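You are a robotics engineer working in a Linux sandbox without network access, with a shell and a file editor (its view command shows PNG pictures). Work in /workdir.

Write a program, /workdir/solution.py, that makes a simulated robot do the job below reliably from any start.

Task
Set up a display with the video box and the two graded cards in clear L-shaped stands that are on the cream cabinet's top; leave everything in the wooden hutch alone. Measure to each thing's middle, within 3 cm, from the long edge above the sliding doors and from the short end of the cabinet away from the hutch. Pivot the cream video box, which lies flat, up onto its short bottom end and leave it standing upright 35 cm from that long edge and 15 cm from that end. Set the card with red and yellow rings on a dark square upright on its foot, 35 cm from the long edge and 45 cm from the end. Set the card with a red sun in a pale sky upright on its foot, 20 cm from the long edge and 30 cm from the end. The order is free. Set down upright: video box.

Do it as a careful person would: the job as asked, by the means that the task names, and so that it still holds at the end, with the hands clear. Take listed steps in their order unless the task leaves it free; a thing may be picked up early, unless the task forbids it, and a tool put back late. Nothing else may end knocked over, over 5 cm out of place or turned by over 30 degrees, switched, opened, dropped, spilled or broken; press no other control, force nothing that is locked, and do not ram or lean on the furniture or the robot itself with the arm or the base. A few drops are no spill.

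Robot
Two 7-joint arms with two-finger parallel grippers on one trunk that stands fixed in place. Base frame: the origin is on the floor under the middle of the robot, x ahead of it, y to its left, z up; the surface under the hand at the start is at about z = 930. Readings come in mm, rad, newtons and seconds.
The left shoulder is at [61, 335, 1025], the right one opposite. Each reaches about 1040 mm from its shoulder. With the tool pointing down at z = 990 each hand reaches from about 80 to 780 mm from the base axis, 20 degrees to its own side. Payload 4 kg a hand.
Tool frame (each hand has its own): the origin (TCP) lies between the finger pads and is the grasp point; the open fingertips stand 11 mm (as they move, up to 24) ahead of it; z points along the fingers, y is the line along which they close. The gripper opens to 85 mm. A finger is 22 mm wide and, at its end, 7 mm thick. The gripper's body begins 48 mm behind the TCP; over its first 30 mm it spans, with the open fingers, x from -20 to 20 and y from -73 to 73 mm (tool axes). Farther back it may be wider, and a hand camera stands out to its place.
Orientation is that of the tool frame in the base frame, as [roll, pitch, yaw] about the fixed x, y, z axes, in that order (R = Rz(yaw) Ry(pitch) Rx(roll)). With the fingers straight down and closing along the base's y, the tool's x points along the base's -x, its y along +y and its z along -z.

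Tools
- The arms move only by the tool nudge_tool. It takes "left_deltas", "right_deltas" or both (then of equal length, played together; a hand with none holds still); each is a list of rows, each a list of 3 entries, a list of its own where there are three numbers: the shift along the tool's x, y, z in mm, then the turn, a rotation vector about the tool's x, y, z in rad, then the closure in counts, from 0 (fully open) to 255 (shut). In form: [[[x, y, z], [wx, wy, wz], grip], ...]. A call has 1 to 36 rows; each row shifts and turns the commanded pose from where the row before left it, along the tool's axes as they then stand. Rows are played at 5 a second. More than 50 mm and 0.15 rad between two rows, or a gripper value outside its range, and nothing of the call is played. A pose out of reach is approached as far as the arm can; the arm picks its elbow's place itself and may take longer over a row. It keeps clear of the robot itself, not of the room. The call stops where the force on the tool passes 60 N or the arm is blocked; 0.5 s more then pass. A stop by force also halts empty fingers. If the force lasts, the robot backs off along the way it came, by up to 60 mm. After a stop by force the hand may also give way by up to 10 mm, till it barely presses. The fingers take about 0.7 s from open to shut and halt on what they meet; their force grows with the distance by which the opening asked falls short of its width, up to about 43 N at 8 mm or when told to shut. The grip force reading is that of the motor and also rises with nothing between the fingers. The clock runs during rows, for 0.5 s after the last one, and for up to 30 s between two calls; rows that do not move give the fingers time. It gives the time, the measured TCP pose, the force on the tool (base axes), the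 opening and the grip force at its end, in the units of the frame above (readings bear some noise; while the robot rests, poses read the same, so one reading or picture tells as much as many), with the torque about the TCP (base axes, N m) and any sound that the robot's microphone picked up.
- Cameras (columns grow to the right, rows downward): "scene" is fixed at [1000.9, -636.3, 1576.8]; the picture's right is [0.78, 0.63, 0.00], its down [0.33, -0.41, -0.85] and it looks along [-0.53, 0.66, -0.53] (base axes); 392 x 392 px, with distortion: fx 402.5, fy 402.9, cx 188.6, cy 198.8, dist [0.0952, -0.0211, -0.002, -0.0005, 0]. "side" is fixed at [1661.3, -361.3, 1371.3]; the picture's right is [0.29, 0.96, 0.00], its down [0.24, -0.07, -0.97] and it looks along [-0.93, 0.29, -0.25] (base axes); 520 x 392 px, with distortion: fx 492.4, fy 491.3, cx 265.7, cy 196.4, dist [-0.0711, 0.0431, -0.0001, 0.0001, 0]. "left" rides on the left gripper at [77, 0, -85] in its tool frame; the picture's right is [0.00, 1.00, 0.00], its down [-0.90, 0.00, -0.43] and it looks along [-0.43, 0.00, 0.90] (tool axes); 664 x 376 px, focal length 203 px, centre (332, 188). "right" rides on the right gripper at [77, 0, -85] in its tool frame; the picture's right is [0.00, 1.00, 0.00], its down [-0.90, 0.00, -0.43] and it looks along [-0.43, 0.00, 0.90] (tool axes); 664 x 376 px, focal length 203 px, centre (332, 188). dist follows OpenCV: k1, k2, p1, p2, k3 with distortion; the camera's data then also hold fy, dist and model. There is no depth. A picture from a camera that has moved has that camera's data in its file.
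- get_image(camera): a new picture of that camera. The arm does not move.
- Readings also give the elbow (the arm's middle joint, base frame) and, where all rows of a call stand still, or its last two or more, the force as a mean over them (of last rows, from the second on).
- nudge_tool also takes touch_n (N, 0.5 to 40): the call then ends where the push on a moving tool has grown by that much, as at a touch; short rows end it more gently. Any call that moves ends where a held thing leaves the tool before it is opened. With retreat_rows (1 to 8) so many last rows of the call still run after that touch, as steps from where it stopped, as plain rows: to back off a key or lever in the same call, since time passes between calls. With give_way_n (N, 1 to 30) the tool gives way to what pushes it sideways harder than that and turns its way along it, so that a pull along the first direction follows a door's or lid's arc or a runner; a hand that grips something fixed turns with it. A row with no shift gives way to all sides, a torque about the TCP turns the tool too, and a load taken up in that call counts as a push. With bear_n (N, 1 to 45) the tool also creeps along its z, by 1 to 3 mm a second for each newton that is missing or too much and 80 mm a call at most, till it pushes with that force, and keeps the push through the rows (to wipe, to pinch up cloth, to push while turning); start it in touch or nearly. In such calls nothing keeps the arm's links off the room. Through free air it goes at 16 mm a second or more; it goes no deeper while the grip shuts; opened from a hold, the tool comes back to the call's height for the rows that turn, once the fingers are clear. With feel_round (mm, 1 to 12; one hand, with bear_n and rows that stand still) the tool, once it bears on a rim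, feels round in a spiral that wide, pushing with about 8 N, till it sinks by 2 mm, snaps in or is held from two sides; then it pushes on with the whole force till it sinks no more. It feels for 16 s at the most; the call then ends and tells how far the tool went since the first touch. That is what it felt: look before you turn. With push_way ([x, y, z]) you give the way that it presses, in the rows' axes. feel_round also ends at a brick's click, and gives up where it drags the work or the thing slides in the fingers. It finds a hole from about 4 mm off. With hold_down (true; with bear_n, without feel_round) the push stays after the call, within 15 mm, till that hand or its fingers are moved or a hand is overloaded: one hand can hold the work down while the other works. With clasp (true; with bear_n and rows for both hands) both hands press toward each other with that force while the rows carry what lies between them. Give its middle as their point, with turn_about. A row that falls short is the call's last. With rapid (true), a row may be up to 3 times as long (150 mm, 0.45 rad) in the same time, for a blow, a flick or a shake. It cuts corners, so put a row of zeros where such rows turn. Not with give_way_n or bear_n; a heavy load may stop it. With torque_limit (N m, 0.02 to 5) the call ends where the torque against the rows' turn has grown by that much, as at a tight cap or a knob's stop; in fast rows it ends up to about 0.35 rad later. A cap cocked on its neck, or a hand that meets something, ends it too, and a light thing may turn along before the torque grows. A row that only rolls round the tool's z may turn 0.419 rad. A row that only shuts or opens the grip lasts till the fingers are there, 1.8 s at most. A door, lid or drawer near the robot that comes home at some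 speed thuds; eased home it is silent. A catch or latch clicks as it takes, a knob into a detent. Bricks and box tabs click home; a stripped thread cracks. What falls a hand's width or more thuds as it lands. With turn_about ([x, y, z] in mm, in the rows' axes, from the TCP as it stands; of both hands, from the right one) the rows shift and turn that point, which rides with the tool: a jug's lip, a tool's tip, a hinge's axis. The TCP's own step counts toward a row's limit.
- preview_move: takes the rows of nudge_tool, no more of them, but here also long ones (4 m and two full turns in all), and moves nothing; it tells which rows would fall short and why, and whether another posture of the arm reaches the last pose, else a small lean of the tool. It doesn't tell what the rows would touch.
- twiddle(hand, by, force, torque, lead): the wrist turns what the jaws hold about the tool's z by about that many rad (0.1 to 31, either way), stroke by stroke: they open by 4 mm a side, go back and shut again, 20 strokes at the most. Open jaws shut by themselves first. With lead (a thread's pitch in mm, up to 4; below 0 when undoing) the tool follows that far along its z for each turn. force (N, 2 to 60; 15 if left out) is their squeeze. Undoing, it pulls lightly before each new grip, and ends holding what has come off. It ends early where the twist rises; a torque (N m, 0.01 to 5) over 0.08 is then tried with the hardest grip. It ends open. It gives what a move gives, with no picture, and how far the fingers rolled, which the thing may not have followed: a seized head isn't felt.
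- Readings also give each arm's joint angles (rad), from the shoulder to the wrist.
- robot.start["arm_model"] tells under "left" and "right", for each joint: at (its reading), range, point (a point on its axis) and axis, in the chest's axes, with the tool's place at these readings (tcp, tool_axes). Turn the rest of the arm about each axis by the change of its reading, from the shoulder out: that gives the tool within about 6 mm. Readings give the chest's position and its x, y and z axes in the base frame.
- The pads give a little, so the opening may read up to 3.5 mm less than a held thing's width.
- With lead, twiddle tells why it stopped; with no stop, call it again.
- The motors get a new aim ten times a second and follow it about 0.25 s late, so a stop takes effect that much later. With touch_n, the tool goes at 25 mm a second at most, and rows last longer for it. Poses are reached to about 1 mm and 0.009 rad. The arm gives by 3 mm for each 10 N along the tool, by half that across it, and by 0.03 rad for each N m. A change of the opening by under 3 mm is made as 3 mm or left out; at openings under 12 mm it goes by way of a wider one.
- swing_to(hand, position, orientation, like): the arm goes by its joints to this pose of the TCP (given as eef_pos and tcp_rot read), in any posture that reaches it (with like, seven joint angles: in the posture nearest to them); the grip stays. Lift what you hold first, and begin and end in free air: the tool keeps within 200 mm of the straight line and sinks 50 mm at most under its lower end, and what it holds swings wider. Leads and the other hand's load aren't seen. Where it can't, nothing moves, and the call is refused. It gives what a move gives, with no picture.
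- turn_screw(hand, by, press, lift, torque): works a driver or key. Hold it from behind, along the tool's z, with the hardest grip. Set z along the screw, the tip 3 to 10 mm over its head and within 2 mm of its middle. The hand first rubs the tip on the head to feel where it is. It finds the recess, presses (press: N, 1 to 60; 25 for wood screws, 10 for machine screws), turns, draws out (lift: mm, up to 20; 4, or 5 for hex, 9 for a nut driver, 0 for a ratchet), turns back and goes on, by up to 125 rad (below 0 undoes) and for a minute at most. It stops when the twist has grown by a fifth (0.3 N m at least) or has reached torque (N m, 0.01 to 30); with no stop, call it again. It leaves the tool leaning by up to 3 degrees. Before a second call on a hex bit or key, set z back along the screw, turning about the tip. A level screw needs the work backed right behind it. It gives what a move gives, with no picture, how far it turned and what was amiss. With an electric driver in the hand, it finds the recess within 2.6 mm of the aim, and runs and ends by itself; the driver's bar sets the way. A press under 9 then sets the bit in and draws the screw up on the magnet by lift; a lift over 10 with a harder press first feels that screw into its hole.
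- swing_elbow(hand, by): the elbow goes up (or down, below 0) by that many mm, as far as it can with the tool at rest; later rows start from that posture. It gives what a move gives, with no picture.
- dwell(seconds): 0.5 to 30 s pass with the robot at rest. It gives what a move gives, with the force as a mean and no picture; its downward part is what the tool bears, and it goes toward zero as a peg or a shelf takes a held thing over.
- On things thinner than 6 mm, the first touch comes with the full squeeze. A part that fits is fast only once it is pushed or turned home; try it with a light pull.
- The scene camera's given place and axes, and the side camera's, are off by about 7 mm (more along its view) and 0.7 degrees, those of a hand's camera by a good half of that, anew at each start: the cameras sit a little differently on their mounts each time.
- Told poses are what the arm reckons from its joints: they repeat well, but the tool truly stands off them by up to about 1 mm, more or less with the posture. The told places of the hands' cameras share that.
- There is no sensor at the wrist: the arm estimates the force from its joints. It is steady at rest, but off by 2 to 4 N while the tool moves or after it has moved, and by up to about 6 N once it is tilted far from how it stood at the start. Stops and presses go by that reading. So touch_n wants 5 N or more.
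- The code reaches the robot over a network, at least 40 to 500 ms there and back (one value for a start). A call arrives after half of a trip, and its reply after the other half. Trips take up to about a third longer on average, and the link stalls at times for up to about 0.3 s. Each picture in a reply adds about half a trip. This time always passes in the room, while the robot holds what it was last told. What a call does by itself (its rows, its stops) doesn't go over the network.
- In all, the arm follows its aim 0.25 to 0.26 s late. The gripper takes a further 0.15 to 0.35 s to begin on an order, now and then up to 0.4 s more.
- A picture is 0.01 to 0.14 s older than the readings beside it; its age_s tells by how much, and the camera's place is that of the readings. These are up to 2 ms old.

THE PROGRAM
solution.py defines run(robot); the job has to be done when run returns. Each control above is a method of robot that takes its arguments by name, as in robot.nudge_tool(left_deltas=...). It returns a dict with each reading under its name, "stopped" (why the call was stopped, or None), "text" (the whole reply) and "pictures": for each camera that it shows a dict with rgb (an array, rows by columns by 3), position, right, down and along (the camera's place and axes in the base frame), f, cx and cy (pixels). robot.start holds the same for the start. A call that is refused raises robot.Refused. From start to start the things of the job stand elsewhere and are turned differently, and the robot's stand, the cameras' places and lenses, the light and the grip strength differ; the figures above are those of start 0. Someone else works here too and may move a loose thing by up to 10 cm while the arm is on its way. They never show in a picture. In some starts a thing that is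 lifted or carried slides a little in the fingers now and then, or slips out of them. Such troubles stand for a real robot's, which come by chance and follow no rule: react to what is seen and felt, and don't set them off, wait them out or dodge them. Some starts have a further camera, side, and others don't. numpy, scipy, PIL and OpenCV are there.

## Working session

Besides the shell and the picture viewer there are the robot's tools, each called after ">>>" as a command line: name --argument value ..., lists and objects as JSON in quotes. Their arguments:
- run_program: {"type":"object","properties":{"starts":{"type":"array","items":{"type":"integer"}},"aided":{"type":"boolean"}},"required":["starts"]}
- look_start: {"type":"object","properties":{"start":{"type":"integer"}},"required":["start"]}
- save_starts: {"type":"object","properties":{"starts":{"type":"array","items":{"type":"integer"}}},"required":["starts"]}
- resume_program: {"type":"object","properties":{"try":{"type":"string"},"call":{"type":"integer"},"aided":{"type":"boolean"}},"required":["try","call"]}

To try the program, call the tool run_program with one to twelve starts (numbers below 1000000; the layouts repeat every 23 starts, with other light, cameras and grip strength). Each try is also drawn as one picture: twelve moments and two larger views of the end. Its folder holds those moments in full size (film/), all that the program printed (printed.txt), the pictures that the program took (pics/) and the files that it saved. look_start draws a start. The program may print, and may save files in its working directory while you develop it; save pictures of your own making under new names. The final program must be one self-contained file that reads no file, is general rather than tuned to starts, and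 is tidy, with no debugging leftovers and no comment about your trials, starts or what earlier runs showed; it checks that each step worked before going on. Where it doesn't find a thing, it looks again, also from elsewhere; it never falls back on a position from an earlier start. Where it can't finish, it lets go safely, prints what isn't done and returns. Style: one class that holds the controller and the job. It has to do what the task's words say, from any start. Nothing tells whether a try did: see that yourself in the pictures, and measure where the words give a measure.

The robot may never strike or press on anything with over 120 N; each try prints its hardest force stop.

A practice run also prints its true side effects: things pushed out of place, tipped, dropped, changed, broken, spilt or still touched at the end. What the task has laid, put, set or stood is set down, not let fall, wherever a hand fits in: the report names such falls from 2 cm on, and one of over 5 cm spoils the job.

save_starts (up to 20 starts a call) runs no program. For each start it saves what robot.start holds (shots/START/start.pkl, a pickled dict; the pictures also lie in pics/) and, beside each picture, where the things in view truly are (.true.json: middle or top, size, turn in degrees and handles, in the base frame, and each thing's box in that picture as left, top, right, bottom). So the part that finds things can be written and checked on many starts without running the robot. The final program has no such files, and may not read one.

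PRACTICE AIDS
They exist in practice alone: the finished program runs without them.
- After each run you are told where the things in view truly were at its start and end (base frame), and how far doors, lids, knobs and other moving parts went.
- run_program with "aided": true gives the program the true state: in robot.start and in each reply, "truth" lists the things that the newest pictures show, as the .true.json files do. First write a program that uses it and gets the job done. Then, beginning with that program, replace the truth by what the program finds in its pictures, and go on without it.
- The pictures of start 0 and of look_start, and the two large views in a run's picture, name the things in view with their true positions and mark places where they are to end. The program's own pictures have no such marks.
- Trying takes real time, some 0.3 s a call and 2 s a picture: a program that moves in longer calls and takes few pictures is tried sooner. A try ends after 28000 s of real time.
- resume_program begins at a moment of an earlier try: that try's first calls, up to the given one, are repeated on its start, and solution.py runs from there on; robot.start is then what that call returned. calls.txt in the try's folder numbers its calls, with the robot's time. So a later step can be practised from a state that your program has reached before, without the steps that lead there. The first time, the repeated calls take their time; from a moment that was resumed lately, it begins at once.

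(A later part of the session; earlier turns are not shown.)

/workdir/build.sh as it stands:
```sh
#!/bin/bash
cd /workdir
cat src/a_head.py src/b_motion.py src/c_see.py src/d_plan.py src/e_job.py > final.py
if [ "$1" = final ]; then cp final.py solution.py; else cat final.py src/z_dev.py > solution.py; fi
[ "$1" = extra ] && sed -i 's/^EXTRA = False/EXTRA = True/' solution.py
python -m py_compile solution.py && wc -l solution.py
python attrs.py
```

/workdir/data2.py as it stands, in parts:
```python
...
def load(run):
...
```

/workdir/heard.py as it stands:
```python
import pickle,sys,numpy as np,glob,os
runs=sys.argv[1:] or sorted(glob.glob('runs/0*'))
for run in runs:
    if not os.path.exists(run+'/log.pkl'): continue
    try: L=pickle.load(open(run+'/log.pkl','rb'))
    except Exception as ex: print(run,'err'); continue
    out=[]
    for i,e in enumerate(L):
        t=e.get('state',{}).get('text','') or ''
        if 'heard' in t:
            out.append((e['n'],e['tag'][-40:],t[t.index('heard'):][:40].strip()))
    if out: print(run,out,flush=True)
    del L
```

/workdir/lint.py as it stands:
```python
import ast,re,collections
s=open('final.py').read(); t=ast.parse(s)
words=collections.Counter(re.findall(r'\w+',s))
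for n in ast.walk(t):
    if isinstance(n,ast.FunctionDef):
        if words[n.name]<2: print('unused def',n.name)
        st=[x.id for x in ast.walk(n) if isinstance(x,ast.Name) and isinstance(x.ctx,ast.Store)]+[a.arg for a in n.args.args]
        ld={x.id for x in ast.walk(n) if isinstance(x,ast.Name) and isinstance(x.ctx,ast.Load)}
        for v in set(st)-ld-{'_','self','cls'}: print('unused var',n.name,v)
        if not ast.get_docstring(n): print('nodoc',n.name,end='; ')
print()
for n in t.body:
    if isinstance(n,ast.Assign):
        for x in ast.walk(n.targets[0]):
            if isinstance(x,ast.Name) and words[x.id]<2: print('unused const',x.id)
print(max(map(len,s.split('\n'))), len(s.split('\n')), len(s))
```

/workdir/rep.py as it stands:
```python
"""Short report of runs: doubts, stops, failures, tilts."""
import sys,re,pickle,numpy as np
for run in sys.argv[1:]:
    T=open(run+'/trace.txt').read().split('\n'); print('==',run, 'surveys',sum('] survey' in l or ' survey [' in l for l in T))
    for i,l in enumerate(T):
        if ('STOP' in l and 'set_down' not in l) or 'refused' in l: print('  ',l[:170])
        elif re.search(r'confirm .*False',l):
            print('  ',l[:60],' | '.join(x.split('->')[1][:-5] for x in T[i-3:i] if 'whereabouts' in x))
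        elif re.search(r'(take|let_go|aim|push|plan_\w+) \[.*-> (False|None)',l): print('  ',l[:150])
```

>>> run_program --starts '[512,513,514,515,516,517,518,519,520,521,522,523]'

```text
start 512: the program ran to its end; ended at 589 s after 200 calls; force stops 0; side effects: none; picture: runs/025_start512/film.png
truly, at the start (base frame, mm): video box middle [460.0, -70.0, 943.0], turned -90.0 degrees; cream cabinet top top [675.0, 30.0, 930.0], turned -90.0 degrees; graded trading card middle [619.0, 212.0, 999.0], turned -87.0 degrees; graded trading card middle [856.0, 265.0, 999.0], turned -72.0 degrees; paperback book middle [538.0, 523.0, 1064.0], turned 0.0 degrees; paperback book middle [543.0, 546.0, 1064.0], turned 0.0 degrees; paperback book middle [542.0, 569.0, 1064.0], turned 0.0 degrees; paperback book middle [536.0, 593.0, 1064.0], turned 0.0 degrees; paperback book middle [539.0, 618.0, 1064.0], turned 0.0 degrees; compact disc case middle [560.0, 600.0, 1280.0], turned -91.0 degrees; compact disc case middle [560.0, 600.0, 1291.0], turned -87.0 degrees; compact disc case middle [560.0, 600.0, 1301.0], turned -92.0 degrees; paperback book middle [537.0, 641.0, 1064.0], turned 0.0 degrees; compact disc case middle [560.0, 600.0, 1311.0], turned -93.0 degrees
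truly, at the end (base frame, mm): video box middle [736.0, -95.0, 1025.0], turned -10.0 degrees; cream cabinet top top [675.0, 30.0, 930.0], turned -90.0 degrees; graded trading card middle [757.0, 204.0, 999.0], turned -165.0 degrees; graded trading card middle [600.0, 50.0, 999.0], turned 43.0 degrees; paperback book middle [538.0, 523.0, 1064.0], turned 0.0 degrees

start 513: the program ran to its end; ended at 609 s after 235 calls; force stops 0; side effects: none; picture: runs/025_start513/film.png
truly, at the start (base frame, mm): video box middle [360.0, -170.0, 943.0], turned -90.0 degrees; cream cabinet top top [575.0, -70.0, 930.0], turned -90.0 degrees; graded trading card middle [608.0, 4.0, 999.0], turned -97.0 degrees; graded trading card middle [745.0, -6.0, 999.0], turned 106.0 degrees; paperback book middle [438.0, 423.0, 1064.0], turned 0.0 degrees; paperback book middle [443.0, 446.0, 1064.0], turned 0.0 degrees; paperback book middle [442.0, 469.0, 1064.0], turned 0.0 degrees; paperback book middle [436.0, 493.0, 1064.0], turned 0.0 degrees; compact disc case middle [460.0, 500.0, 1280.0], turned -91.0 degrees; compact disc case middle [460.0, 500.0, 1291.0], turned -87.0 degrees; compact disc case middle [460.0, 500.0, 1301.0], turned -92.0 degrees; compact disc case middle [460.0, 500.0, 1311.0], turned -93.0 degrees; paperback book middle [439.0, 518.0, 1064.0], turned 0.0 degrees; paperback book middle [437.0, 541.0, 1064.0], turned 0.0 degrees
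truly, at the end (base frame, mm): video box middle [647.0, -197.0, 1025.0], turned -50.0 degrees; cream cabinet top top [575.0, -70.0, 930.0], turned -90.0 degrees; graded trading card middle [649.0, 105.0, 999.0], turned 4.0 degrees; graded trading card middle [501.0, -42.0, 999.0], turned 39.0 degrees; compact disc case middle [460.0, 500.0, 1301.0], turned -92.0 degrees; compact disc case middle [460.0, 500.0, 1291.0], turned -87.0 degrees; compact disc case middle [460.0, 500.0, 1311.0], turned -93.0 degrees; compact disc case middle [460.0, 500.0, 1280.0], turned -91.0 degrees; paperback book middle [438.0, 423.0, 1064.0], turned 0.0 degrees; paperback book middle [443.0, 446.0, 1064.0], turned 0.0 degrees; paperback book middle [442.0, 469.0, 1064.0], turned 0.0 degrees; paperback book middle [436.0, 493.0, 1064.0], turned 0.0 degrees; paperback book middle [439.0, 518.0, 1064.0], turned 0.0 degrees; paperback book middle [437.0, 541.0, 1064.0], turned 0.0 degrees; paperback book middle [440.0, 566.0, 1064.0], turned 0.0 degrees; paperback book middle [442.0, 589.0, 1064.0], turned 0.0 degrees

start 514: the program ran to its end; ended at 369 s after 154 calls; force stops 0; side effects: none; picture: runs/025_start514/film.png
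truly, at the start (base frame, mm): video box middle [410.0, -120.0, 943.0], turned -90.0 degrees; cream cabinet top top [625.0, -20.0, 930.0], turned -90.0 degrees; graded trading card middle [601.0, 141.0, 999.0], turned -162.0 degrees; graded trading card middle [845.0, -11.0, 999.0], turned 31.0 degrees; paperback book middle [488.0, 473.0, 1064.0], turned 0.0 degrees; paperback book middle [493.0, 496.0, 1064.0], turned 0.0 degrees; paperback book middle [492.0, 519.0, 1064.0], turned 0.0 degrees; paperback book middle [486.0, 543.0, 1064.0], turned 0.0 degrees; paperback book middle [489.0, 568.0, 1064.0], turned 0.0 degrees; paperback book middle [487.0, 591.0, 1064.0], turned 0.0 degrees; paperback book middle [490.0, 616.0, 1064.0], turned 0.0 degrees
truly, at the end (base frame, mm): video box middle [709.0, -151.0, 1025.0], turned -30.0 degrees; cream cabinet top top [625.0, -20.0, 930.0], turned -90.0 degrees; graded trading card middle [700.0, 154.0, 999.0], turned 178.0 degrees; graded trading card middle [552.0, 4.0, 999.0], turned 28.0 degrees; compact disc case middle [510.0, 550.0, 1291.0], turned -87.0 degrees; paperback book middle [488.0, 473.0, 1064.0], turned 0.0 degrees; paperback book middle [493.0, 496.0, 1064.0], turned 0.0 degrees; paperback book middle [492.0, 519.0, 1064.0], turned 0.0 degrees; paperback book middle [486.0, 543.0, 1064.0], turned 0.0 degrees; paperback book middle [489.0, 568.0, 1064.0], turned 0.0 degrees

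start 515: the program ran to its end; ended at 412 s after 154 calls; force stops 0; side effects: none; picture: runs/025_start515/film.png
truly, at the start (base frame, mm): video box middle [460.0, -120.0, 943.0], turned -90.0 degrees; cream cabinet top top [675.0, -20.0, 930.0], turned -90.0 degrees; graded trading card middle [705.0, 69.0, 999.0], turned 133.0 degrees; graded trading card middle [825.0, -14.0, 999.0], turned 135.0 degrees; paperback book middle [538.0, 473.0, 1064.0], turned 0.0 degrees; paperback book middle [543.0, 496.0, 1064.0], turned 0.0 degrees; paperback book middle [542.0, 519.0, 1064.0], turned 0.0 degrees; paperback book middle [536.0, 543.0, 1064.0], turned 0.0 degrees
truly, at the end (base frame, mm): video box middle [746.0, -146.0, 1025.0], turned -30.0 degrees; cream cabinet top top [675.0, -20.0, 930.0], turned -90.0 degrees; graded trading card middle [750.0, 154.0, 999.0], turned 135.0 degrees; graded trading card middle [598.0, 5.0, 999.0], turned 140.0 degrees; compact disc case middle [560.0, 550.0, 1301.0], turned -92.0 degrees; compact disc case middle [560.0, 550.0, 1291.0], turned -87.0 degrees; compact disc case middle [560.0, 550.0, 1311.0], turned -93.0 degrees; compact disc case middle [560.0, 550.0, 1280.0], turned -91.0 degrees; paperback book middle [538.0, 473.0, 1064.0], turned 0.0 degrees; paperback book middle [543.0, 496.0, 1064.0], turned 0.0 degrees; paperback book middle [542.0, 519.0, 1064.0], turned 0.0 degrees

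start 516: the program ran to its end; ended at 403 s after 144 calls; force stops 0; side effects: none; picture: runs/025_start516/film.png
truly, at the start (base frame, mm): video box middle [410.0, -120.0, 943.0], turned -90.0 degrees; cream cabinet top top [625.0, -20.0, 930.0], turned -90.0 degrees; graded trading card middle [627.0, 210.0, 999.0], turned 153.0 degrees; graded trading card middle [766.0, 32.0, 999.0], turned -84.0 degrees; paperback book middle [488.0, 473.0, 1064.0], turned 0.0 degrees; paperback book middle [493.0, 496.0, 1064.0], turned 0.0 degrees; paperback book middle [492.0, 519.0, 1064.0], turned 0.0 degrees; paperback book middle [486.0, 543.0, 1064.0], turned 0.0 degrees; paperback book middle [489.0, 568.0, 1064.0], turned 0.0 degrees; compact disc case middle [510.0, 550.0, 1280.0], turned -91.0 degrees; compact disc case middle [510.0, 550.0, 1291.0], turned -87.0 degrees; compact disc case middle [510.0, 550.0, 1301.0], turned -92.0 degrees; paperback book middle [487.0, 591.0, 1064.0], turned 0.0 degrees; compact disc case middle [510.0, 550.0, 1311.0], turned -93.0 degrees; paperback book middle [490.0, 616.0, 1064.0], turned 0.0 degrees; trinket box middle [780.0, 280.0, 960.0], turned 0.0 degrees
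truly, at the end (base frame, mm): video box middle [702.0, -152.0, 1025.0], turned -31.0 degrees; cream cabinet top top [625.0, -20.0, 930.0], turned -90.0 degrees; graded trading card middle [701.0, 153.0, 999.0], turned 155.0 degrees; graded trading card middle [561.0, -4.0, 999.0], turned -36.0 degrees; compact disc case middle [510.0, 550.0, 1301.0], turned -92.0 degrees; compact disc case middle [510.0, 550.0, 1291.0], turned -87.0 degrees; compact disc case middle [510.0, 550.0, 1311.0], turned -93.0 degrees; compact disc case middle [510.0, 550.0, 1280.0], turned -91.0 degrees; paperback book middle [488.0, 473.0, 1064.0], turned 0.0 degrees; paperback book middle [493.0, 496.0, 1064.0], turned 0.0 degrees; paperback book middle [492.0, 519.0, 1064.0], turned 0.0 degrees; paperback book middle [486.0, 543.0, 1064.0], turned 0.0 degrees; paperback book middle [489.0, 568.0, 1064.0], turned 0.0 degrees

start 517: the program ran to its end; ended at 392 s after 148 calls; force stops 0; side effects: none; picture: runs/025_start517/film.png
truly, at the start (base frame, mm): video box middle [360.0, -170.0, 943.0], turned -90.0 degrees; cream cabinet top top [575.0, -70.0, 930.0], turned -90.0 degrees; graded trading card middle [360.0, 176.0, 999.0], turned 79.0 degrees; graded trading card middle [616.0, -6.0, 999.0], turned 78.0 degrees; paperback book middle [438.0, 423.0, 1064.0], turned 0.0 degrees; paperback book middle [443.0, 446.0, 1064.0], turned 0.0 degrees; paperback book middle [442.0, 469.0, 1064.0], turned 0.0 degrees; paperback book middle [436.0, 493.0, 1064.0], turned 0.0 degrees; paperback book middle [439.0, 518.0, 1064.0], turned 0.0 degrees; compact disc case middle [460.0, 500.0, 1280.0], turned -91.0 degrees; compact disc case middle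 [460.0, 500.0, 1291.0], turned -87.0 degrees; compact disc case middle [460.0, 500.0, 1301.0], turned -92.0 degrees; compact disc case middle [460.0, 500.0, 1311.0], turned -93.0 degrees; paperback book middle [437.0, 541.0, 1064.0], turned 0.0 degrees; paperback book middle [440.0, 566.0, 1064.0], turned 0.0 degrees; trinket box middle [800.0, 293.0, 960.0], turned 0.0 degrees
truly, at the end (base frame, mm): video box middle [646.0, -197.0, 1025.0], turned -50.0 degrees; cream cabinet top top [575.0, -70.0, 930.0], turned -90.0 degrees; graded trading card middle [651.0, 105.0, 999.0], turned 79.0 degrees; graded trading card middle [497.0, -46.0, 999.0], turned 78.0 degrees; compact disc case middle [460.0, 500.0, 1301.0], turned -92.0 degrees; compact disc case middle [460.0, 500.0, 1291.0], turned -87.0 degrees; compact disc case middle [460.0, 500.0, 1311.0], turned -93.0 degrees; compact disc case middle [460.0, 500.0, 1280.0], turned -91.0 degrees; paperback book middle [438.0, 423.0, 1064.0], turned 0.0 degrees; paperback book middle [443.0, 446.0, 1064.0], turned 0.0 degrees; paperback book middle [442.0, 469.0, 1064.0], turned 0.0 degrees; paperback book middle [436.0, 493.0, 1064.0], turned 0.0 degrees; paperback book middle [439.0, 518.0, 1064.0], turned 0.0 degrees; paperback book middle [437.0, 541.0, 1064.0], turned 0.0 degrees; paperback book middle [440.0, 566.0, 1064.0], turned 0.0 degrees; paperback book middle [442.0, 589.0, 1064.0], turned 0.0 degrees

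start 518: the program ran to its end; ended at 337 s after 137 calls; force stops 0; side effects: none; picture: runs/025_start518/film.png
truly, at the start (base frame, mm): video box middle [360.0, -120.0, 943.0], turned -90.0 degrees; cream cabinet top top [575.0, -20.0, 930.0], turned -90.0 degrees; graded trading card middle [520.0, 190.0, 999.0], turned 7.0 degrees; graded trading card middle [713.0, 5.0, 999.0], turned -20.0 degrees; paperback book middle [438.0, 473.0, 1064.0], turned 0.0 degrees; paperback book middle [443.0, 496.0, 1064.0], turned 0.0 degrees; paperback book middle [442.0, 519.0, 1064.0], turned 0.0 degrees; compact disc case middle [460.0, 550.0, 1280.0], turned -91.0 degrees; compact disc case middle [460.0, 550.0, 1291.0], turned -87.0 degrees; compact disc case middle [460.0, 550.0, 1301.0], turned -92.0 degrees; compact disc case middle [460.0, 550.0, 1311.0], turned -93.0 degrees; paperback book middle [436.0, 543.0, 1064.0], turned 0.0 degrees
truly, at the end (base frame, mm): video box middle [657.0, -147.0, 1025.0], turned -10.0 degrees; cream cabinet top top [575.0, -20.0, 930.0], turned -90.0 degrees; graded trading card middle [648.0, 154.0, 999.0], turned 7.0 degrees; graded trading card middle [499.0, 3.0, 999.0], turned -18.0 degrees; compact disc case middle [460.0, 550.0, 1301.0], turned -92.0 degrees; compact disc case middle [460.0, 550.0, 1291.0], turned -87.0 degrees; compact disc case middle [460.0, 550.0, 1311.0], turned -93.0 degrees; compact disc case middle [460.0, 550.0, 1280.0], turned -91.0 degrees; paperback book middle [438.0, 473.0, 1064.0], turned 0.0 degrees; paperback book middle [443.0, 496.0, 1064.0], turned 0.0 degrees; paperback book middle [442.0, 519.0, 1064.0], turned 0.0 degrees; paperback book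 middle [436.0, 543.0, 1064.0], turned 0.0 degrees; paperback book middle [439.0, 568.0, 1064.0], turned 0.0 degrees; paperback book middle [437.0, 591.0, 1064.0], turned 0.0 degrees

start 519: the program ran to its end; ended at 347 s after 140 calls; force stops 0; side effects: none; picture: runs/025_start519/film.png
truly, at the start (base frame, mm): video box middle [410.0, -120.0, 943.0], turned -90.0 degrees; cream cabinet top top [625.0, -20.0, 930.0], turned -90.0 degrees; graded trading card middle [446.0, 42.0, 999.0], turned 179.0 degrees; graded trading card middle [821.0, 0.0, 999.0], turned 174.0 degrees; paperback book middle [488.0, 473.0, 1064.0], turned 0.0 degrees; paperback book middle [493.0, 496.0, 1064.0], turned 0.0 degrees; trinket box middle [747.0, 280.0, 960.0], turned 0.0 degrees; paperback book middle [492.0, 519.0, 1064.0], turned 0.0 degrees; paperback book middle [486.0, 543.0, 1064.0], turned 0.0 degrees; paperback book middle [489.0, 568.0, 1064.0], turned 0.0 degrees
truly, at the end (base frame, mm): video box middle [698.0, -147.0, 1025.0], turned -29.0 degrees; cream cabinet top top [625.0, -20.0, 930.0], turned -90.0 degrees; graded trading card middle [700.0, 151.0, 999.0], turned 177.0 degrees; graded trading card middle [547.0, 3.0, 999.0], turned -166.0 degrees; compact disc case middle [510.0, 550.0, 1301.0], turned -92.0 degrees; compact disc case middle [510.0, 550.0, 1291.0], turned -87.0 degrees; compact disc case middle [510.0, 550.0, 1311.0], turned -93.0 degrees; compact disc case middle [510.0, 550.0, 1280.0], turned -91.0 degrees; paperback book middle [488.0, 473.0, 1064.0], turned 0.0 degrees; paperback book middle [493.0, 496.0, 1064.0], turned 0.0 degrees; paperback book middle [492.0, 519.0, 1064.0], turned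 0.0 degrees; paperback book middle [486.0, 543.0, 1064.0], turned 0.0 degrees; paperback book middle [489.0, 568.0, 1064.0], turned 0.0 degrees

start 520: the program ran to its end; ended at 612 s after 226 calls; force stops 0; side effects: none; picture: runs/025_start520/film.png
truly, at the start (base frame, mm): video box middle [410.0, -170.0, 943.0], turned -90.0 degrees; cream cabinet top top [625.0, -70.0, 930.0], turned -90.0 degrees; graded trading card middle [457.0, 87.0, 999.0], turned 179.0 degrees; graded trading card middle [795.0, -2.0, 999.0], turned 72.0 degrees; paperback book middle [488.0, 423.0, 1064.0], turned 0.0 degrees; paperback book middle [493.0, 446.0, 1064.0], turned 0.0 degrees; paperback book middle [492.0, 469.0, 1064.0], turned 0.0 degrees; paperback book middle [486.0, 493.0, 1064.0], turned 0.0 degrees; paperback book middle [489.0, 518.0, 1064.0], turned 0.0 degrees; compact disc case middle [510.0, 500.0, 1280.0], turned -91.0 degrees; compact disc case middle [510.0, 500.0, 1291.0], turned -87.0 degrees; compact disc case middle [510.0, 500.0, 1301.0], turned -92.0 degrees; compact disc case middle [510.0, 500.0, 1311.0], turned -93.0 degrees; paperback book middle [487.0, 541.0, 1064.0], turned 0.0 degrees; trinket box middle [850.0, 173.0, 960.0], turned 0.0 degrees
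truly, at the end (base frame, mm): video box middle [693.0, -205.0, 1025.0], turned -50.0 degrees; cream cabinet top top [625.0, -70.0, 930.0], turned -90.0 degrees; graded trading card middle [699.0, 97.0, 999.0], turned -179.0 degrees; graded trading card middle [549.0, -57.0, 999.0], turned 69.0 degrees; compact disc case middle [510.0, 500.0, 1301.0], turned -92.0 degrees; compact disc case middle [510.0, 500.0, 1291.0], turned -87.0 degrees; compact disc case middle [510.0, 500.0, 1311.0], turned -93.0 degrees; compact disc case middle [510.0, 500.0, 1280.0], turned -91.0 degrees; paperback book middle [488.0, 423.0, 1064.0], turned 0.0 degrees; paperback book middle [493.0, 446.0, 1064.0], turned 0.0 degrees; paperback book middle [492.0, 469.0, 1064.0], turned 0.0 degrees; paperback book middle [486.0, 493.0, 1064.0], turned 0.0 degrees; paperback book middle [489.0, 518.0, 1064.0], turned 0.0 degrees; paperback book middle [487.0, 541.0, 1064.0], turned 0.0 degrees; paperback book middle [490.0, 566.0, 1064.0], turned 0.0 degrees

start 521: the program ran to its end; ended at 426 s after 157 calls; force stops 0; side effects: none; picture: runs/025_start521/film.png
truly, at the start (base frame, mm): video box middle [460.0, -70.0, 943.0], turned -90.0 degrees; cream cabinet top top [675.0, 30.0, 930.0], turned -90.0 degrees; graded trading card middle [603.0, 185.0, 999.0], turned 39.0 degrees; graded trading card middle [918.0, 270.0, 999.0], turned 1.0 degrees; paperback book middle [538.0, 523.0, 1064.0], turned 0.0 degrees; paperback book middle [543.0, 546.0, 1064.0], turned 0.0 degrees; paperback book middle [542.0, 569.0, 1064.0], turned 0.0 degrees; paperback book middle [536.0, 593.0, 1064.0], turned 0.0 degrees; paperback book middle [539.0, 618.0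, 1064.0], turned 0.0 degrees; compact disc case middle [560.0, 600.0, 1280.0], turned -91.0 degrees; paperback book middle [537.0, 641.0, 1064.0], turned 0.0 degrees; compact disc case middle [560.0, 600.0, 1291.0], turned -87.0 degrees; compact disc case middle [560.0, 600.0, 1301.0], turned -92.0 degrees; compact disc case middle [560.0, 600.0, 1311.0], turned -93.0 degrees; paperback book middle [540.0, 666.0, 1064.0], turned 0.0 degrees; paperback book middle [542.0, 689.0, 1064.0], turned 0.0 degrees
truly, at the end (base frame, mm): video box middle [751.0, -101.0, 1025.0], turned -11.0 degrees; cream cabinet top top [675.0, 30.0, 930.0], turned -90.0 degrees; graded trading card middle [753.0, 200.0, 999.0], turned 40.0 degrees; graded trading card middle [593.0, 51.0, 999.0], turned 1.0 degrees; paperback book middle [538.0, 523.0, 1064.0], turned 0.0 degrees

start 522: the program ran to its end; ended at 420 s after 155 calls; force stops 0; side effects: none; picture: runs/025_start522/film.png
truly, at the start (base frame, mm): video box middle [410.0, -170.0, 943.0], turned -90.0 degrees; cream cabinet top top [625.0, -70.0, 930.0], turned -90.0 degrees; graded trading card middle [555.0, 13.0, 999.0], turned 108.0 degrees; graded trading card middle [821.0, -81.0, 999.0], turned 102.0 degrees; paperback book middle [488.0, 423.0, 1064.0], turned 0.0 degrees; paperback book middle [493.0, 446.0, 1064.0], turned 0.0 degrees; paperback book middle [492.0, 469.0, 1064.0], turned 0.0 degrees; paperback book middle [486.0, 493.0, 1064.0], turned 0.0 degrees
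truly, at the end (base frame, mm): video box middle [696.0, -199.0, 1025.0], turned -31.0 degrees; cream cabinet top top [625.0, -70.0, 930.0], turned -90.0 degrees; graded trading card middle [706.0, 99.0, 999.0], turned 107.0 degrees; graded trading card middle [553.0, -50.0, 999.0], turned 120.0 degrees; compact disc case middle [510.0, 500.0, 1301.0], turned -92.0 degrees; compact disc case middle [510.0, 500.0, 1291.0], turned -87.0 degrees; compact disc case middle [510.0, 500.0, 1311.0], turned -93.0 degrees; compact disc case middle [510.0, 500.0, 1280.0], turned -91.0 degrees; paperback book middle [488.0, 423.0, 1064.0], turned 0.0 degrees; paperback book middle [493.0, 446.0, 1064.0], turned 0.0 degrees; paperback book middle [492.0, 469.0, 1064.0], turned 0.0 degrees; paperback book middle [486.0, 493.0, 1064.0], turned 0.0 degrees; paperback book middle [489.0, 518.0, 1064.0], turned 0.0 degrees; paperback book middle [487.0, 541.0, 1064.0], turned 0.0 degrees; paperback book middle [490.0, 566.0, 1064.0], turned 0.0 degrees

start 523: the program ran to its end; ended at 499 s after 193 calls; force stops 0; side effects: none; picture: runs/025_start523/film.png
truly, at the start (base frame, mm): video box middle [360.0, -120.0, 943.0], turned -90.0 degrees; cream cabinet top top [575.0, -20.0, 930.0], turned -90.0 degrees; graded trading card middle [417.0, 178.0, 999.0], turned 26.0 degrees; graded trading card middle [786.0, 82.0, 999.0], turned -168.0 degrees; paperback book middle [438.0, 473.0, 1064.0], turned 0.0 degrees; paperback book middle [443.0, 496.0, 1064.0], turned 0.0 degrees; paperback book middle [442.0, 519.0, 1064.0], turned 0.0 degrees; paperback book middle [436.0, 543.0, 1064.0], turned 0.0 degrees; compact disc case middle [460.0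, 550.0, 1280.0], turned -91.0 degrees; compact disc case middle [460.0, 550.0, 1291.0], turned -87.0 degrees; compact disc case middle [460.0, 550.0, 1301.0], turned -92.0 degrees; compact disc case middle [460.0, 550.0, 1311.0], turned -93.0 degrees; paperback book middle [437.0, 591.0, 1064.0], turned 0.0 degrees; paperback book middle [440.0, 616.0, 1064.0], turned 0.0 degrees
truly, at the end (base frame, mm): video box middle [641.0, -138.0, 1025.0], turned -29.0 degrees; cream cabinet top top [575.0, -20.0, 930.0], turned -90.0 degrees; graded trading card middle [650.0, 156.0, 999.0], turned 26.0 degrees; graded trading card middle [499.0, 6.0, 999.0], turned -169.0 degrees; compact disc case middle [460.0, 550.0, 1301.0], turned -92.0 degrees; compact disc case middle [460.0, 550.0, 1291.0], turned -87.0 degrees; compact disc case middle [460.0, 550.0, 1311.0], turned -93.0 degrees; compact disc case middle [460.0, 550.0, 1280.0], turned -91.0 degrees; paperback book middle [438.0, 473.0, 1064.0], turned 0.0 degrees; paperback book middle [443.0, 496.0, 1064.0], turned 0.0 degrees; paperback book middle [442.0, 519.0, 1064.0], turned 0.0 degrees; paperback book middle [436.0, 543.0, 1064.0], turned 0.0 degrees; paperback book middle [439.0, 568.0, 1064.0], turned 0.0 degrees; paperback book middle [437.0, 591.0, 1064.0], turned 0.0 degrees
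```

```bash
cd /workdir && python heard.py runs/025_*; python - <<'E'
import pickle,glob,numpy as np
for run in sorted(glob.glob('/workdir/runs/025*')):
    L=pickle.load(open(run+'/log.pkl','rb'))
    ws=[];gs=[];F=[];sd=[]
    for e in L:
        if e['call']=='nudge_tool':
            h=[k for k in e['kw'] if 'deltas' in k][0][:-7]; s=e['state']
            if 'video box' in e['tag'] and s[h+'_grip_width']<31.5 and 'let_go' not in e['tag']:
                ws.append(s[h+'_grip_width']); gs.append(s[h+'_finger_force']); F.append(np.linalg.norm(s[h+'_contact_force']))
    print(run[-12:],'w',min(ws),max(ws),'g',min(gs),max(gs),'Fmax',round(max(F)))
E
grep -h "take .*False\|carry .*False\|pivot .*False" runs/025_*/trace.txt | cut -c1-90; grep "set_down" runs/025_*/trace.txt | grep -v STOP | awk '{print $1,$2,$7,$8,$9}' | sed 's/runs.025_start//; s/.trace.txt//' | awk '{z=$5+0; if (!((z>1088&&z<1096)||(z>1034&&z<1042)||(z>1106))) print}'; python rep.py runs/025_* | cut -c1-170
```

```text
025_start512 w 25.2 28.0 g 11.1 22.6 Fmax 6
025_start513 w 25.5 27.5 g 8.3 19.8 Fmax 7
025_start514 w 25.5 27.5 g 20.3 33.8 Fmax 4
025_start515 w 24.3 26.1 g 7.2 16.7 Fmax 10
025_start516 w 25.2 27.5 g 12.9 26.9 Fmax 6
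025_start517 w 25.5 27.6 g 9.9 21.8 Fmax 9
025_start518 w 25.3 25.5 g 11.8 21.1 Fmax 7
025_start519 w 25.6 27.6 g 19.1 29.3 Fmax 10
025_start520 w 25.5 27.2 g 18.7 35.3 Fmax 13
025_start521 w 25.6 27.6 g 13.4 21.6 Fmax 9
025_start522 w 25.5 27.8 g 13.7 22.2 Fmax 17
025_start523 w 25.5 27.8 g 16.8 27.8 Fmax 9
[254s #89] carry ['left', 'sun card'] -> False p=[818.4, 193.1, 1083.1] F=[3.3, 2.1, -2.5]
[255s #107] carry ['right', 'rings card'] -> False p=[619.7, -55.5, 1115.4] F=[0.7, -1.8, 
[358s #144] carry ['right', 'rings card'] -> False p=[622.1, -54.5, 1114.9] F=[1.0, -1.9, 
[287s #107] carry ['left', 'rings card'] -> False p=[399.1, 66.7, 1115.1] F=[-0.4, -1.5, 1
[409s #152] carry ['right', 'rings card'] -> False p=[476.2, 17.3, 1115.2] F=[0.9, 0.6, -1
[234s #95] carry ['left', 'rings card'] -> False p=[383.7, 184.9, 1123.8] F=[-0.2, 0.6, 1.
512:[229s #78] p=[729.9, -93.6, 1104.9]
513:[243s #99] p=[484.4, -43.7, 1042.2]
515:[203s #76] p=[735.3, -138.1, 1100.6]
517:[208s #77] p=[635.0, -183.1, 1105.4]
518:[131s #49] p=[464.7, -108.7, 1103.4]
520:[268s #97] p=[534.7, -61.0, 1053.4]
522:[170s #59] p=[532.3, -184.2, 1103.0]
522:[222s #81] p=[684.0, -189.5, 1105.8]
522:[272s #103] p=[693.9, 102.4, 1052.5]
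523:[178s #67] p=[632.6, -134.6, 1105.1]
523:[218s #86] p=[485.7, -7.4, 1053.3]
523:[350s #136] p=[498.5, -2.8, 1043.6]
== runs/025_start512 surveys 3
   [254s #89]   confirm ['sun card'] -> False (7s)  0.35 / 0.29 at [762. -81.] |  0.36 / 0.26 at [729. 134.] |  -0.07 / 0.42 at [860. 193.]
== runs/025_start513 surveys 4
   [255s #107]   confirm ['rings card'] -> False (4s)  0.15 / 0.27 at [ 641. -138.] |  0.43 / 0.25 at [591.  16.] |  0.38 / 0.22 at [511. -59.]
   [358s #144]   confirm ['rings card'] -> False (7s)  0.14 / 0.23 at [ 643. -138.] |  0.06 / 0.42 at [610. -57.] |  0.37 / 0.22 at [ 617. -118.]
== runs/025_start514 surveys 2
== runs/025_start515 surveys 2
== runs/025_start516 surveys 2
== runs/025_start517 surveys 2
== runs/025_start518 surveys 2
== runs/025_start519 surveys 2
== runs/025_start520 surveys 4
   [287s #107]   confirm ['rings card'] -> False (5s)  0.49 / 0.34 at [ 721. -204.] |  0.06 / 0.32 at [534.  39.] |  0.33 / 0.19 at [534.  50.]
   [403s #150]   confirm ['rings card'] -> False (5s)  0.00 / 0.25 at [ 581. -286.] |  0.48 / 0.21 at [593.  41.] |  0.47 / 0.21 at [560. -30.]
== runs/025_start521 surveys 2
== runs/025_start522 surveys 2
   [227s #85] plan_carry ['sun card'] -> None (0s)
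== runs/025_start523 surveys 3
   [234s #95]   confirm ['rings card'] -> False (5s)  0.46 / 0.34 at [ 673. -129.] |  0.48 / 0.19 at [481.  87.] |  0.01 / 0.44 at [481.  86.]
```

View /workdir/runs/025_start523/film.png

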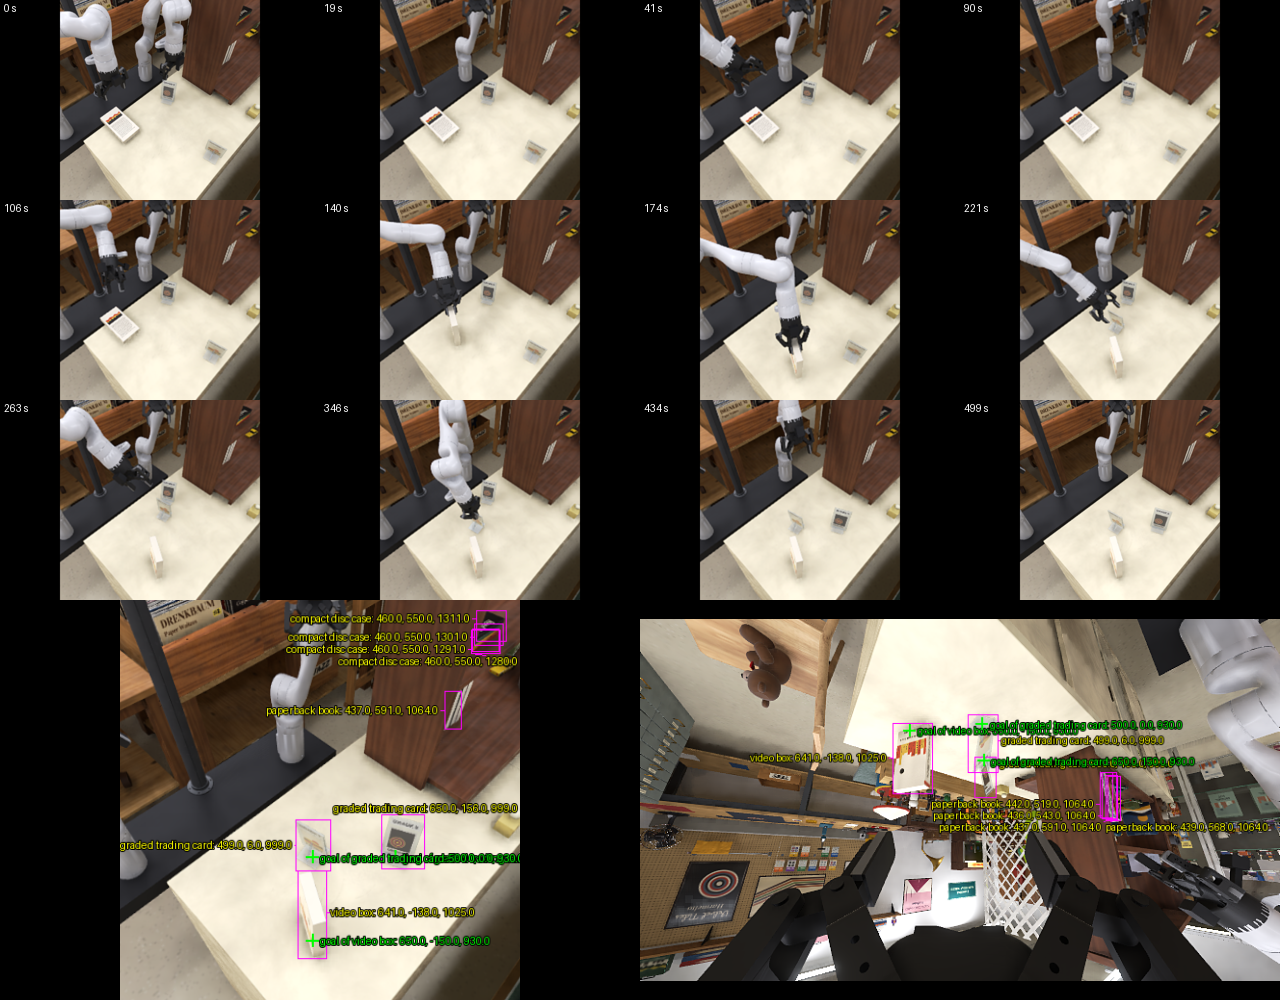

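```bash
cd /workdir && python - <<'E'
import pickle,glob,numpy as np
from scipy.spatial.transform import Rotation as R
for run in sorted(glob.glob('/workdir/runs/01[3457]*')+glob.glob('/workdir/runs/02[45]*')):
    L=pickle.load(open(run+'/log.pkl','rb'))
    o=run[-12:]; z0=None; last=None; 
    for e in L:
        if e['call']!='nudge_tool' or not e['tag'].startswith('/carry'): continue
        h=[k for k in e['kw'] if 'deltas' in k][0][:-7]; s=e['state']
        if 'take' in e['tag']:
            z0=s[h+'_eef_pos'][2]; g=s[h+'_finger_force']; w=s[h+'_grip_width']; tz=R.from_euler('xyz',s[h+'_tcp_rot']).as_matrix()[2,2]
        if 'set_down' in e['tag']: last=s[h+'_eef_pos'][2]
        if 'let_go' in e['tag'] and last:
            nm=e['tag'][7]
            o+=f" | {nm} {last-z0:+.0f}"+(f" (g{g:.0f} w{w:.1f} t{np.degrees(np.arccos(-tz)):.0f})" if nm=='v' else ''); last=None
    print(o)
E
```

```text
013_start118 | v +0 (g34 w25.2 t15) | s +16 | r -0
013_start121 | v +0 (g22 w27.2 t30) | s +4 | r +0
013_start134 | v +0 (g33 w24.9 t15) | s -0 | r +0
013_start135 | v +0 (g44 w24.4 t30) | s -0 | r +0 | v -0 (g36 w25.3 t30)
013_start136 | v +0 (g27 w25.9 t30) | r +0 | s +0
013_start137 | v +0 (g21 w28.1 t30) | s -0 | r +14
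014_start230 | v +0 (g43 w24.8 t30) | s -0 | r +0
014_start231 | v -0 (g30 w24.8 t30) | s +0 | r -0
014_start232 | v +0 (g32 w24.0 t15) | s +14 | v +0 (g32 w24.0 t15)
014_start234 | v +0 (g34 w24.5 t15) | s +0 | r -0
014_start235 | v -0 (g27 w23.6 t30) | s +0
014_start237 | v +13 (g36 w26.0 t30) | s +15 | r +14
014_start238 | v +0 (g20 w28.0 t30) | s -0 | r -0
014_start239 | v +16 (g23 w27.1 t30) | s +6 | r +4
014_start240 | v +0 (g36 w24.4 t30) | s +0 | r +0
014_start241 | v +0 (g22 w25.5 t30) | s +15 | r +14
014_start242 | v +13 (g21 w27.5 t30) | s -0 | r +12
014_start243 | v +0 (g40 w24.8 t30) | s +16 | r -0
015_start232 | v +0 (g32 w24.0 t15) | s +15 | r +14
015_start235 | v -0 (g28 w23.9 t30) | s +0 | r -0
015_start244 | v +0 (g40 w25.9 t30) | s +0 | r -0
015_start245 | v +0 (g38 w23.1 t45) | s +0 | r +0
015_start246 | v +13 (g40 w26.7 t30) | r -0 | s +0
015_start247 | v -0 (g28 w25.5 t30) | s +0 | r -0
015_start248 | v +15 (g22 w27.7 t30) | s +13 | r -0
015_start259 | v +12 (g38 w24.5 t30) | s -0 | r +0
017_start503 | v +0 (g32 w23.1 t15) | s -0 | r +0
017_start504
017_start505 | v -0 (g31 w23.6 t30) | s +15 | r +13
017_start507 | v -0 (g22 w22.8 t30) | s -0 | r +1
024_start121 | v +0 (g21 w27.2 t30) | s +6 | r +14
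024_start238 | v +0 (g20 w28.0 t30) | s +0 | r -0
024_start242 | v +0 (g16 w28.0 t30) | s +0 | r +5
024_start504 | v +0 (g23 w26.9 t30) | r +14 | s -0
024_start505 | v +12 (g16 w25.6 t15) | s +0 | s +0 | r -0
024_start507 | v +1 (g22 w28.4 t45) | s +0 | r +1
025_start512 | v +12 (g21 w28.0 t30) | s +0 | r -0
025_start513 | v +0 (g19 w27.3 t30) | s +3 | r +0
025_start514 | v +0 (g34 w27.5 t30) | s -0 | r +0
025_start515 | v +8 (g16 w26.1 t30) | s +0 | r -0
025_start516 | v +0 (g26 w27.5 t30) | s +0 | r -0
025_start517 | v +12 (g16 w27.6 t30) | s +0 | r -0
025_start518 | v -0 (g21 w25.3 t15) | s +0 | r -0
025_start519 | v +0 (g29 w27.6 t30) | s +0 | r +0
025_start520 | v -0 (g35 w27.2 t30) | s +15 | r +0
025_start521 | v +0 (g22 w27.6 t30) | s +0 | r +0
025_start522 | v +13 (g22 w27.8 t30) | r +14 | s +0
025_start523 | v +12 (g28 w27.8 t30) | s +16 | s +5 | r +0
```

```bash
cd /workdir && ./build.sh final && python lint.py && cp solution.py solution_clean_v2.py && grep -n "open(\|pickle\|truth\|print(" solution.py; rm -rf runs/023_* runs/018_* runs/019_* runs/02[012]_*; df -h . | tail -1
```

```text
1101 solution.py
undefined attributes: set()
undefined names: set()
nodoc unit; nodoc wrap; nodoc heading; nodoc run; unused def __init__
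nodoc __init__; nodoc tool; nodoc joints; nodoc width; nodoc squeeze; nodoc look; nodoc lies_flat; nodoc middle; nodoc easiest; nodoc goal; nodoc missing; nodoc free; nodoc blur; 
120 1102 59136
1085:            print("Not done: the cabinet was not found, so nothing was moved.")
1097:            print("Not done: the", name, "does not stand in its place." if name in self.things else "was not found.")
/dev/vda        252G  8.7G   73G  11% /
```

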